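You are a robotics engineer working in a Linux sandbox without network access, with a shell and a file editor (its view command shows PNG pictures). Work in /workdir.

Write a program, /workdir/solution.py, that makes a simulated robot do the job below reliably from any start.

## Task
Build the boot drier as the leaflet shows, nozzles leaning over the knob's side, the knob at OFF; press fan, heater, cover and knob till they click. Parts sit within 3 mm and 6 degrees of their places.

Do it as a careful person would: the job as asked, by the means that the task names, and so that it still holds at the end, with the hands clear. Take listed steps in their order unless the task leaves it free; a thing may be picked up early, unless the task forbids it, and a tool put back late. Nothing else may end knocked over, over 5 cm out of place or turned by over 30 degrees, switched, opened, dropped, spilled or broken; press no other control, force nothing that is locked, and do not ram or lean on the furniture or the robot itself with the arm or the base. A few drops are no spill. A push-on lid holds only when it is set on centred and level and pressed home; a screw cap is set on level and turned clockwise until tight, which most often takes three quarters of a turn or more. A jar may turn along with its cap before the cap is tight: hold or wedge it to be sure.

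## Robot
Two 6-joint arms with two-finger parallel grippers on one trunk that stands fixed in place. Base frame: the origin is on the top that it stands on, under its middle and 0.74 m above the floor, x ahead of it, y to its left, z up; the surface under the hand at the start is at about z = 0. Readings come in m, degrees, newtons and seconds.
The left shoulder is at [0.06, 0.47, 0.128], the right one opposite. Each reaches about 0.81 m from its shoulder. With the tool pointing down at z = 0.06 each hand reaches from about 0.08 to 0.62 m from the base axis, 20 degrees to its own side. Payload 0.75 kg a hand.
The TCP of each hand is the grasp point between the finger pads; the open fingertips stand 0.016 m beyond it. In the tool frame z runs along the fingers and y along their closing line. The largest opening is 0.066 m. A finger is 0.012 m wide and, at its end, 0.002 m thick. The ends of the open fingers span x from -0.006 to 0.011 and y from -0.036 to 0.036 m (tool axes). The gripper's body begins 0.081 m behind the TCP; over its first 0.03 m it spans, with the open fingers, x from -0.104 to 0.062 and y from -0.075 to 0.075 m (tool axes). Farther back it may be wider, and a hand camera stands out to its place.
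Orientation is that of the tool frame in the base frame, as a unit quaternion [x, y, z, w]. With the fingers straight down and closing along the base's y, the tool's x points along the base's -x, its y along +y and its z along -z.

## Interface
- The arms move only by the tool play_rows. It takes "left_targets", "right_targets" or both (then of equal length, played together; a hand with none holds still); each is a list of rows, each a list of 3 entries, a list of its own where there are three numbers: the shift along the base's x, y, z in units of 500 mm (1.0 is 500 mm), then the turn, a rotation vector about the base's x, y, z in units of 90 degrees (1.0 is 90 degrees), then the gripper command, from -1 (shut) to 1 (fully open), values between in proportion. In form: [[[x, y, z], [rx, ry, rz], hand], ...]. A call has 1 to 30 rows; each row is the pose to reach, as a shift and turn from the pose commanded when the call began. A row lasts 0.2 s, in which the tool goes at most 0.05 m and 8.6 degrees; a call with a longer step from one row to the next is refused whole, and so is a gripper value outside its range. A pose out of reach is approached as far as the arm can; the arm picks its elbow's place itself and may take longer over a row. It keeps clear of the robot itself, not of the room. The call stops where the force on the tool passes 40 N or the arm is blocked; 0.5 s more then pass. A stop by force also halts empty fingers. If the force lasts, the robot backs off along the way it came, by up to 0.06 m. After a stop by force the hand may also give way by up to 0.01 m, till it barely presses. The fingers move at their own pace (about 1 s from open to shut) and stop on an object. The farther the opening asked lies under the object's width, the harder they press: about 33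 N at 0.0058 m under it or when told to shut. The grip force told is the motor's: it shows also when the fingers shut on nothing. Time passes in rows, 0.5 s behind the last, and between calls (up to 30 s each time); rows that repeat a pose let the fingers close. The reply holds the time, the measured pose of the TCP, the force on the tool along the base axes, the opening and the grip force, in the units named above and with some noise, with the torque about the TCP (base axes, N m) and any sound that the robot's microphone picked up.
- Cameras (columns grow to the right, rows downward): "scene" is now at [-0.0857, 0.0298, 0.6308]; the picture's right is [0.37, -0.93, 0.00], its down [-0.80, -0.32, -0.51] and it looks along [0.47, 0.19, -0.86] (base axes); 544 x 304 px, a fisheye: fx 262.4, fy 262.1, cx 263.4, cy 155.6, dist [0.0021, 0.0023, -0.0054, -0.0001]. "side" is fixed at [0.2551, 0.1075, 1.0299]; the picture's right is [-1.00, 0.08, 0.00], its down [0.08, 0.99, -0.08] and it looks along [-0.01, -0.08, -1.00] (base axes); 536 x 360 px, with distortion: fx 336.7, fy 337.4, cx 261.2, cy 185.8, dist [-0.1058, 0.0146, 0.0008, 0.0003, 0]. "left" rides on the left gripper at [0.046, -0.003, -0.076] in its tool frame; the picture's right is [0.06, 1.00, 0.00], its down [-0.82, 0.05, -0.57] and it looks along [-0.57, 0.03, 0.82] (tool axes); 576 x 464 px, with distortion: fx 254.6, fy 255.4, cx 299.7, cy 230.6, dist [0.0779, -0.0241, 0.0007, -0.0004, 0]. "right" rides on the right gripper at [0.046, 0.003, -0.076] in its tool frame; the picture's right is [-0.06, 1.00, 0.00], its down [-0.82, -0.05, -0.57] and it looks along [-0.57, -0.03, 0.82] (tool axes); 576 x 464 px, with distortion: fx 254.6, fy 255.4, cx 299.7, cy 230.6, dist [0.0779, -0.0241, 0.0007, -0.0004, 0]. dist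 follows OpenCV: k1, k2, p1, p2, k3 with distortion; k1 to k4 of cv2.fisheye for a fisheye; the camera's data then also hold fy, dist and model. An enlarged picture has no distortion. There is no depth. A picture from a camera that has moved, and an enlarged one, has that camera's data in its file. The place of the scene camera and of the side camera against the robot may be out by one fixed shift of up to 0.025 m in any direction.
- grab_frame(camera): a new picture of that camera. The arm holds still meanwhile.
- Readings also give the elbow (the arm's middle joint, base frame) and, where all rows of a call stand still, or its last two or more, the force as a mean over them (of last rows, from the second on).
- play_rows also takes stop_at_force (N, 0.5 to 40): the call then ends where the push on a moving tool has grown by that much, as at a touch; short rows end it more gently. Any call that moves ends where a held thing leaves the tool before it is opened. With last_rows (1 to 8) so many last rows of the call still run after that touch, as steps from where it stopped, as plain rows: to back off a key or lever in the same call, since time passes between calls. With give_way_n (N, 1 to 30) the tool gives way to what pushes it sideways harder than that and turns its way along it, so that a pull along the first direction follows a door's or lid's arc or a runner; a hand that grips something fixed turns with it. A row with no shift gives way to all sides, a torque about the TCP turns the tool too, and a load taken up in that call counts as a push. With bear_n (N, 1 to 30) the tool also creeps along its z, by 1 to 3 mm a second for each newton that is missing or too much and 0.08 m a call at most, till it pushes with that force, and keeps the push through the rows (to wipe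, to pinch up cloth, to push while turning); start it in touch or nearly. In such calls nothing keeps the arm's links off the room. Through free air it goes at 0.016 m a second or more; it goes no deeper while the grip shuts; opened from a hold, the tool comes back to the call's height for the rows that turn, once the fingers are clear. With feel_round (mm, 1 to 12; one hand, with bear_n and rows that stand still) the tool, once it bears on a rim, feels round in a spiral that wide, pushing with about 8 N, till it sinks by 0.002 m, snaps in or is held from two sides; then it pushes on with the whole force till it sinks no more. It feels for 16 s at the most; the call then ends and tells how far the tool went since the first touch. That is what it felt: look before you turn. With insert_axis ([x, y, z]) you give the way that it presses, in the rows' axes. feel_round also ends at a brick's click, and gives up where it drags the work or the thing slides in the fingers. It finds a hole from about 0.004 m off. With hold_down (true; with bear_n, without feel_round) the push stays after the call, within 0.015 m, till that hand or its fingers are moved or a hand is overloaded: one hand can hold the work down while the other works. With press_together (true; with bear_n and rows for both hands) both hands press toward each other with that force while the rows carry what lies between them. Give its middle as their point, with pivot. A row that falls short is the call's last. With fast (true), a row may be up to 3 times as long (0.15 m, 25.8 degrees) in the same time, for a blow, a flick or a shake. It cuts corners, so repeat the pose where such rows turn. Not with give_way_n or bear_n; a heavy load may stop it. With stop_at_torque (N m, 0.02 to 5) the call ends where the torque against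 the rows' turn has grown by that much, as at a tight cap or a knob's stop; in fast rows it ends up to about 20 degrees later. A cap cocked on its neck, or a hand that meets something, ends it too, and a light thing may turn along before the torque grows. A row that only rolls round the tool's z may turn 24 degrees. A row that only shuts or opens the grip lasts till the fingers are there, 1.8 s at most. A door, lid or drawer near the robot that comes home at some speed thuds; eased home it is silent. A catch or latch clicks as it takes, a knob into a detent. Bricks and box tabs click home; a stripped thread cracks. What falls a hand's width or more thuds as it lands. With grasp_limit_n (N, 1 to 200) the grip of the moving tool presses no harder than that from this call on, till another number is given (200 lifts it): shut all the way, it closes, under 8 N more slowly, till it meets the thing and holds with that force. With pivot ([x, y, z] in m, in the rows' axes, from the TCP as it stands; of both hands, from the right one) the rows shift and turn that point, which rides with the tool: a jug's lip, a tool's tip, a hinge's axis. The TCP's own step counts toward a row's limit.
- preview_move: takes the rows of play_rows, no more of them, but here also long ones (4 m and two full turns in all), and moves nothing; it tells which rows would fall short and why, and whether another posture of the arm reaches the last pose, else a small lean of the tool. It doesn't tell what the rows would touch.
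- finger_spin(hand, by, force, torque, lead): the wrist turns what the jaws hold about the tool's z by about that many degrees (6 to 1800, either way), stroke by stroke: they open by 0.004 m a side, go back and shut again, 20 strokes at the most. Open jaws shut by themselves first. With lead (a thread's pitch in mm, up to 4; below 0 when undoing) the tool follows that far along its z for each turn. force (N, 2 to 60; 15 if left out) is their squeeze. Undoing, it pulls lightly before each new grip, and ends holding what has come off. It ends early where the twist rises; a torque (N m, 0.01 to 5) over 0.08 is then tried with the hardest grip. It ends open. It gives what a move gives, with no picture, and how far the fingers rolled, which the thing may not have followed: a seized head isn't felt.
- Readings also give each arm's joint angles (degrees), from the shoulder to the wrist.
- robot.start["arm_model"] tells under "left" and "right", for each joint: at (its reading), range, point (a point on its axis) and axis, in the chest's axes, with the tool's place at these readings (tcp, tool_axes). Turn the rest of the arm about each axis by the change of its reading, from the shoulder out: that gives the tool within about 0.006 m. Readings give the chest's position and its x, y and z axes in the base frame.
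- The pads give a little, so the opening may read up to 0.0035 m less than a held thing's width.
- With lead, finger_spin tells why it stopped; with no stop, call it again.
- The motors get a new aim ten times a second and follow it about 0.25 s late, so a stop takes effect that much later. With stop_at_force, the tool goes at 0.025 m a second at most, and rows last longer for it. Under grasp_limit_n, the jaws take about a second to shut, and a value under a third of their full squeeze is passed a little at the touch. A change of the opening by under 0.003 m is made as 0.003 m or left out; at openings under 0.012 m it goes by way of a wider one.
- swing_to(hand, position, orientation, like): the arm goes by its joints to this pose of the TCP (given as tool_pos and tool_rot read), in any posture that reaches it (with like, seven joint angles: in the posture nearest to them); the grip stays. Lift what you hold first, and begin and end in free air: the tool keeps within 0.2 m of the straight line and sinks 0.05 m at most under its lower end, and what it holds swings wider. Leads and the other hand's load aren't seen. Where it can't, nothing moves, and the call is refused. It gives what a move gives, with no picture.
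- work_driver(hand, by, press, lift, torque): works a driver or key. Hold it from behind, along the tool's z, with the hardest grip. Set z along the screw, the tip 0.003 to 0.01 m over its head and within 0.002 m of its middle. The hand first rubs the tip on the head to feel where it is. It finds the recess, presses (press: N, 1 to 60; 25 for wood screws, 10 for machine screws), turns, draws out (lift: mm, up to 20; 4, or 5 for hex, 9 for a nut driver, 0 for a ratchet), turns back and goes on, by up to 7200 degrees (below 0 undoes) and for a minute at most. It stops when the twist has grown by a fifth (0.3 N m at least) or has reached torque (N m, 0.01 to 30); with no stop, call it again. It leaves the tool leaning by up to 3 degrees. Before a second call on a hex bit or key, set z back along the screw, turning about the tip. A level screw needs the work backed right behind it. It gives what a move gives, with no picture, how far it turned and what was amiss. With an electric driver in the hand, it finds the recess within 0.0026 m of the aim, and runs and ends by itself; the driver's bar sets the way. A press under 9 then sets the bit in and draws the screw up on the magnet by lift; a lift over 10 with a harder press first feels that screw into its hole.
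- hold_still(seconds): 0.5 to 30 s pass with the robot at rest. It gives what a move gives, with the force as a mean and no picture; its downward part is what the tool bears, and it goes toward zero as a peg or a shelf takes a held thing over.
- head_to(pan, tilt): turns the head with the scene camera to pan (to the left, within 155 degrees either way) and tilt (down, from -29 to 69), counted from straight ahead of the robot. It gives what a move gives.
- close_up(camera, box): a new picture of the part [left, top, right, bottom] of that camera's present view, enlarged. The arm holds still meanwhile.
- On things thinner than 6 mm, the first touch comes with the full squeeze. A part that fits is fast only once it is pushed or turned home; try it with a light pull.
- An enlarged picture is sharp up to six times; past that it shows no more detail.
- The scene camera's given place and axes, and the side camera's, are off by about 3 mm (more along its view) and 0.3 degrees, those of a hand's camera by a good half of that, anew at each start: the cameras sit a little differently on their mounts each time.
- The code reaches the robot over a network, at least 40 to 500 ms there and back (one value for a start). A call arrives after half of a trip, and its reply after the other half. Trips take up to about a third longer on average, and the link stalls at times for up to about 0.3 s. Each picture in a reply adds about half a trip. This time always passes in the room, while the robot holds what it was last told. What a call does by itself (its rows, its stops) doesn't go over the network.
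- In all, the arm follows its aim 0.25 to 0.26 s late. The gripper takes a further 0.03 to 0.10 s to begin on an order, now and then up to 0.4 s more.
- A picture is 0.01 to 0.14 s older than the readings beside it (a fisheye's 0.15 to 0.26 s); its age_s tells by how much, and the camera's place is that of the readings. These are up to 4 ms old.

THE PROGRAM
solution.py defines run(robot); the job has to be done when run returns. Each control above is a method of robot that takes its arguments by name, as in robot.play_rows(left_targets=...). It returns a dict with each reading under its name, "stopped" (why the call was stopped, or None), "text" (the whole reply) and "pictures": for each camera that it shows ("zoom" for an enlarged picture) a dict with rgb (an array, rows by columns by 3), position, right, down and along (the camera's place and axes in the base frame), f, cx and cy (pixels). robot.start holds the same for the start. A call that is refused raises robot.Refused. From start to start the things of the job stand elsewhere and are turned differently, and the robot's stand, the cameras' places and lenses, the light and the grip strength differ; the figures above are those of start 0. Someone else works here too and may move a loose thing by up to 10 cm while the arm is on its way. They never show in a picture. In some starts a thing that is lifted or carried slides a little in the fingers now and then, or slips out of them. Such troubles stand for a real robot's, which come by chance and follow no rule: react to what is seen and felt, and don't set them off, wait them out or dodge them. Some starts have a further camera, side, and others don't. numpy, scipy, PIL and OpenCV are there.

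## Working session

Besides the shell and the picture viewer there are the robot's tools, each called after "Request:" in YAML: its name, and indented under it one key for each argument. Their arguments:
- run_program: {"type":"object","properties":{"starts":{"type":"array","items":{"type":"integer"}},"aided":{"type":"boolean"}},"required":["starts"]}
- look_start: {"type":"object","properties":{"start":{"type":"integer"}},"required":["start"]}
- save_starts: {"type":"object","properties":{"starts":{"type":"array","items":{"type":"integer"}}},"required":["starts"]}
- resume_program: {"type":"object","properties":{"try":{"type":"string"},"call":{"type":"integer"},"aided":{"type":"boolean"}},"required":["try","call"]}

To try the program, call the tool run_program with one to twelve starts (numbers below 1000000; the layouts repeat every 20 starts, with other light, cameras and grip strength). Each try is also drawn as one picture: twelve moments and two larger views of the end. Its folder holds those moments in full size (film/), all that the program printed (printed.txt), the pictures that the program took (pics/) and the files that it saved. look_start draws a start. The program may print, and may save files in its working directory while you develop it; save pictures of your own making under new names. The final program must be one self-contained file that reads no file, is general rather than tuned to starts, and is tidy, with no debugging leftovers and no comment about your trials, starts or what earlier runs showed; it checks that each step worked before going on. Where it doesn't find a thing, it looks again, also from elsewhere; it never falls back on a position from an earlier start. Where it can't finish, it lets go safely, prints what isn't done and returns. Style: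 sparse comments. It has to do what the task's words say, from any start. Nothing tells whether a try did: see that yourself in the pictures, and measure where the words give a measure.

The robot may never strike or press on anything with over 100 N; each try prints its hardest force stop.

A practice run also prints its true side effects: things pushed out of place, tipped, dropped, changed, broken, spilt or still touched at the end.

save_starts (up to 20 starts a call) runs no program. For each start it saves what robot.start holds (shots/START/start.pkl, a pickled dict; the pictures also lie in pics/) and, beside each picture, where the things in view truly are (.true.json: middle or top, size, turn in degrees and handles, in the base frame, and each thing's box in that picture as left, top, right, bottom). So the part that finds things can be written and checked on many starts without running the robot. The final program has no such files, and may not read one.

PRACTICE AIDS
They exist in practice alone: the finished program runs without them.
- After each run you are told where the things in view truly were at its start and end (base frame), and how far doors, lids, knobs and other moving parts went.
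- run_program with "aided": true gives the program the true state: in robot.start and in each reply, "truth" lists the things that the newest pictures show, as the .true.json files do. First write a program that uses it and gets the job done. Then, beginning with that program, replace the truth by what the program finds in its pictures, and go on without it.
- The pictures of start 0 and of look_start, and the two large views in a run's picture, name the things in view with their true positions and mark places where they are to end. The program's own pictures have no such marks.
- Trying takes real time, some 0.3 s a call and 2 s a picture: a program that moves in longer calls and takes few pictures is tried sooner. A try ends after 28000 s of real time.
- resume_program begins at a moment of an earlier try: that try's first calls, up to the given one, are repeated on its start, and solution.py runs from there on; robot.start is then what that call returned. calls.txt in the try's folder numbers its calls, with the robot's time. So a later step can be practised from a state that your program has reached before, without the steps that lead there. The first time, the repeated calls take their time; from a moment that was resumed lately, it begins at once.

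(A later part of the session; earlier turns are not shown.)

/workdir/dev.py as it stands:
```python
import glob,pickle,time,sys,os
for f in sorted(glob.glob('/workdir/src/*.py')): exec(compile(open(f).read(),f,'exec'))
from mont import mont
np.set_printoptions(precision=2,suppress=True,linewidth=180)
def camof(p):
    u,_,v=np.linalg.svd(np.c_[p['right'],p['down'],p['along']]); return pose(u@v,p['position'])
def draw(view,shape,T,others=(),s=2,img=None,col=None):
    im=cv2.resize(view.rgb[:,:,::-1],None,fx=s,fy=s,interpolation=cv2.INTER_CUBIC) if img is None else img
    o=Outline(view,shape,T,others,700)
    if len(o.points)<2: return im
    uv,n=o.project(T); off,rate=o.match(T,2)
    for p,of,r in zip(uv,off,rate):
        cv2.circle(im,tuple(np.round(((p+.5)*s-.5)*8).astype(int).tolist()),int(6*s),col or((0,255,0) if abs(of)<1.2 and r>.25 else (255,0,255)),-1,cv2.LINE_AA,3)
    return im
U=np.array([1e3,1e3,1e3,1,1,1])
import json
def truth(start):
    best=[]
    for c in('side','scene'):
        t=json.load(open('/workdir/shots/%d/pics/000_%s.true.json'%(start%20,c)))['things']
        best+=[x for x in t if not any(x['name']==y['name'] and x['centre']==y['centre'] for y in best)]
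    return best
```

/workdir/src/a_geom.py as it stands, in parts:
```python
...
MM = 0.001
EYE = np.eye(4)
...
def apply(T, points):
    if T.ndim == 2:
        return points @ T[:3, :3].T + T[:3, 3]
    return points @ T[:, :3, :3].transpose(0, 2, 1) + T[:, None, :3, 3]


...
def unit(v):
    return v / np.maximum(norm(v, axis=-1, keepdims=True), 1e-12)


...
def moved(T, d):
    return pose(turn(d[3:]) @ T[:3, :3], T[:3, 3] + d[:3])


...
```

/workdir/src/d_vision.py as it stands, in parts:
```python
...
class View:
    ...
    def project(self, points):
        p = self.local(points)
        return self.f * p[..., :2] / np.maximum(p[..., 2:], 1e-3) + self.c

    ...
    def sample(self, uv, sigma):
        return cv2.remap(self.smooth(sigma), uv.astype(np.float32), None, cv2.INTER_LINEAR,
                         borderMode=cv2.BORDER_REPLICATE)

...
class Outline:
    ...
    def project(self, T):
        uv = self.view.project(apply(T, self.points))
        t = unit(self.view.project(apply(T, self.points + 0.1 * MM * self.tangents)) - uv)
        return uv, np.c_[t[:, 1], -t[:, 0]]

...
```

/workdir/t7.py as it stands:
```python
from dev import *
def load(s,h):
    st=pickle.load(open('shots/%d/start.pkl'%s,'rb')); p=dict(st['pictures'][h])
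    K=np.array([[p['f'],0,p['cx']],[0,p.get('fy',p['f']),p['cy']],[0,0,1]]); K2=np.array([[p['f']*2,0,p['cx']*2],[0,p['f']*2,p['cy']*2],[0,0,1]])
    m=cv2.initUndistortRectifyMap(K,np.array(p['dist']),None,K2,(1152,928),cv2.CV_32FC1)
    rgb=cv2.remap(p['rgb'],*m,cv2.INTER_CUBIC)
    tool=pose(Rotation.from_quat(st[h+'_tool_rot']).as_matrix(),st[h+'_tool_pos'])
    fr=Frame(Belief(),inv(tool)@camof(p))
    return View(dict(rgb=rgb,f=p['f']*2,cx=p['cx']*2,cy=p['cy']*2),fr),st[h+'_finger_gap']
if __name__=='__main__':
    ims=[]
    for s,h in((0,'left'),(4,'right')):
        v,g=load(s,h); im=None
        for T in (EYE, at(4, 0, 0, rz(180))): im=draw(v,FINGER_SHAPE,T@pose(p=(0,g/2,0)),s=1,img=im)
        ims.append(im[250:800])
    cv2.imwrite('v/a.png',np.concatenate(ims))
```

View /workdir/v/a.png

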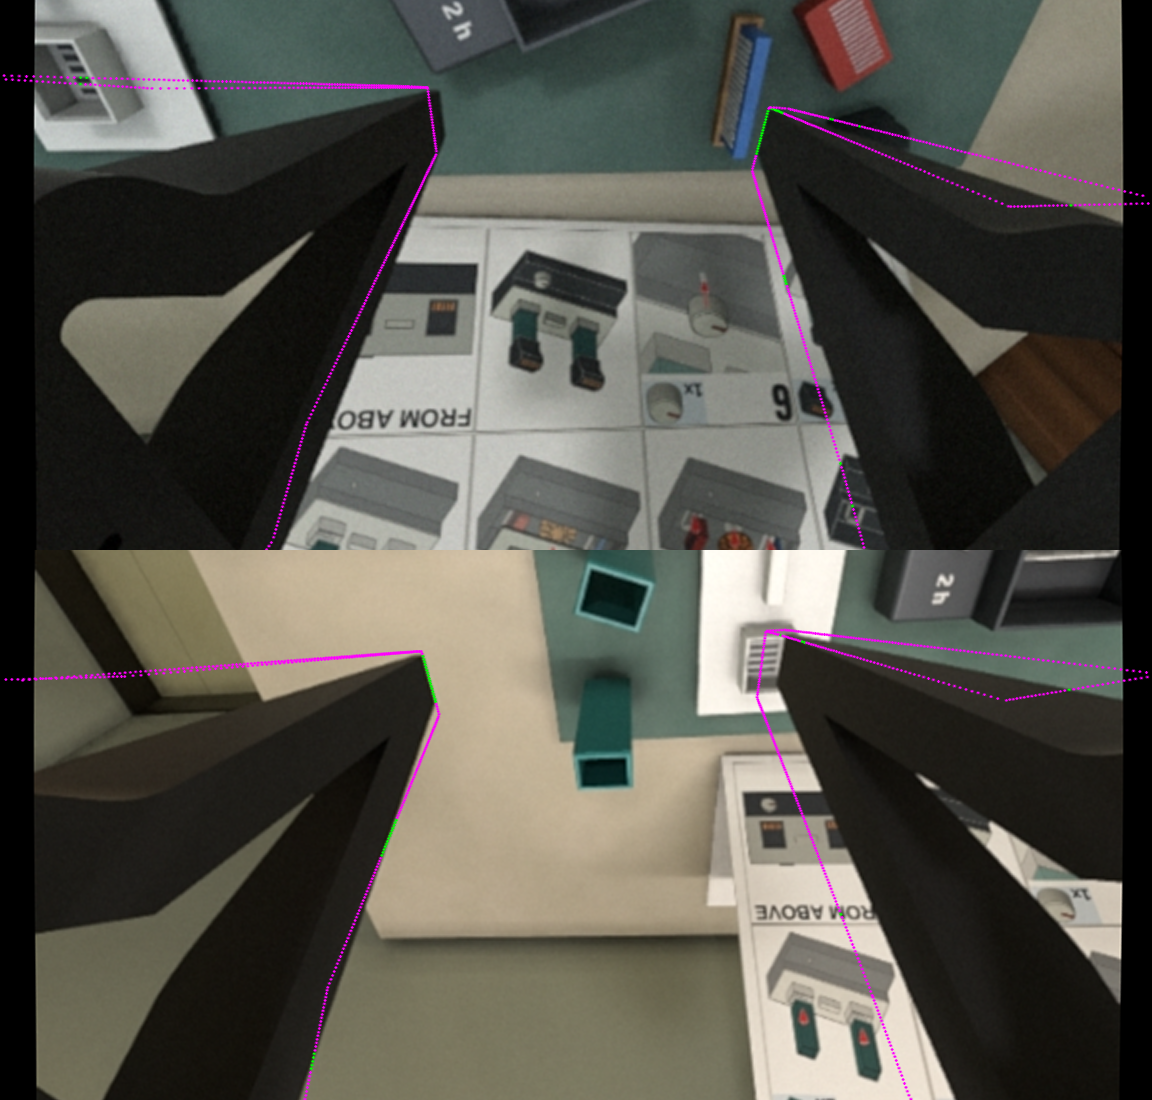

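```bash
cd /workdir && cat > t8.py <<'E'
from t7 import *
from scipy.optimize import least_squares
V=[load(s,h) for s in range(20) for h in('left','right')]
def lines(p,g):
    x0,x1,b,t,zt=p; out=[]
    for s in(1,-1):
        y=g*500
        out+=[((x0,s*y,zt),(x1,s*y,zt),s),((x0,s*y,zt),(x0-b,s*y,-14),-s),((x1,s*(y+1.5),zt),(x1+b,s*(y+t),-14),s)]
    return out
def proj(v,T,P): return v.project(apply(T,np.array(P)*MM))
p=np.array([-3.,8,9,14,16]); D=np.zeros((len(V),6))
for it,win in enumerate((30,24,12,6,4)):
    obs=[]
    for (v,g),d in zip(V,D):
        T=moved(EYE,d/U); o=[]
        for a,b,s in lines(p,g):
            A,B=proj(v,T,[a,b]); t=unit(B-A); n=np.array([t[1],-t[0]])
            inside=proj(v,T,[(2,np.sign(a[1])*(g*500+3),0)])[0]
            if (inside-A)@n>0: n=-n
            base=A+(B-A)*np.linspace(.25,.8,10)[:,None]; off=np.arange(-win,win+.1,.5)
            L=np.log(v.sample(base[:,None]+off[:,None]*n,1.5).mean(2)+8); G=v.sample(base[:,None]+off[:,None]*n,1.5).mean(2)
            sl=(G[:,4:]-G[:,:-4]); k=(np.minimum(sl,25)*(G[:,:-4]<70)+.01*sl-.02*np.abs(off[2:-2])).argmax(1)
            for _ in range(6): k=np.clip(k+np.sign(sl[np.arange(10),np.minimum(k+1,sl.shape[1]-1)]-sl[np.arange(10),np.maximum(k-1,0)]).astype(int),0,sl.shape[1]-1)
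            o.append((base+off[2:-2][k][:,None]*n,(sl[np.arange(10),k]>6)*1.))
        obs.append(o)
    def res1(p,d,i):
        v,g=V[i]; T=moved(EYE,d/U); r=[]
        for (a,b,s),(P,w) in zip(lines(p,g),obs[i]):
            A,B=proj(v,T,[a,b]); t=unit(B-A); r.append(((P-A)@[t[1],-t[0]])*w)
        return np.r_[np.concatenate(r)/2,d/[2,2,2,.25,.25,.25]]
    for _ in range(3):
        D=np.array([least_squares(lambda d:res1(p,d,i),D[i],loss='soft_l1').x for i in range(len(V))])
        if it: D[:,:3]-=D[:,:3].mean(0)*[1,0,1]; D[:,3:]-=D[:,3:].mean(0)
        p=least_squares(lambda p:np.concatenate([res1(p,D[i],i) for i in range(len(V))]),p,loss='soft_l1').x
    print(p,'mean',D.mean(0),'sd',D.std(0),'rms',np.median([np.abs(res1(p,D[i],i)[:60]).mean()*2 for i in range(len(V))]))
print(D[:6])
E
time python3 t8.py
```

```text
[-1.03  8.81  5.47 18.87 17.49] mean [-0.56 -0.08 -0.41 -0.01  0.01 -0.26] sd [1.13 1.13 1.79 0.36 0.06 0.72] rms 0.9281924329575271
[-1.72  8.15  5.21 19.51 17.2 ] mean [ 0.   -0.09 -0.    0.    0.   -0.  ] sd [1.14 1.13 1.88 0.28 0.1  0.69] rms 0.9971015205743488
[-1.76  8.2   5.13 19.61 17.22] mean [ 0.  -0.1  0.  -0.   0.  -0. ] sd [1.15 1.13 1.89 0.32 0.07 0.66] rms 0.7604804998486363
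[-1.71  8.24  5.18 19.29 17.2 ] mean [-0.   -0.08  0.    0.   -0.    0.  ] sd [1.17 1.13 1.85 0.25 0.03 0.56] rms 0.5871122544221609
[-1.72  8.28  5.18 19.1  17.17] mean [ 0.   -0.07 -0.   -0.    0.   -0.  ] sd [1.17 1.13 1.83 0.24 0.03 0.5 ] rms 0.5140854454613752
[[-1.65  1.22  3.78 -0.11 -0.01  0.  ]
 [ 1.84  2.47 -2.44  0.02  0.01 -0.03]
 [ 0.41  2.27 -1.39 -0.17  0.   -0.03]
 [-2.77 -0.24 -0.93  0.13  0.03  0.08]
 [ 1.36  0.26 -4.22 -0.05 -0.   -0.1 ]
 [ 0.92  1.01 -2.06 -0.03 -0.02  0.11]]
real	0m9.681s
user	0m9.745s
sys	0m0.741s
```

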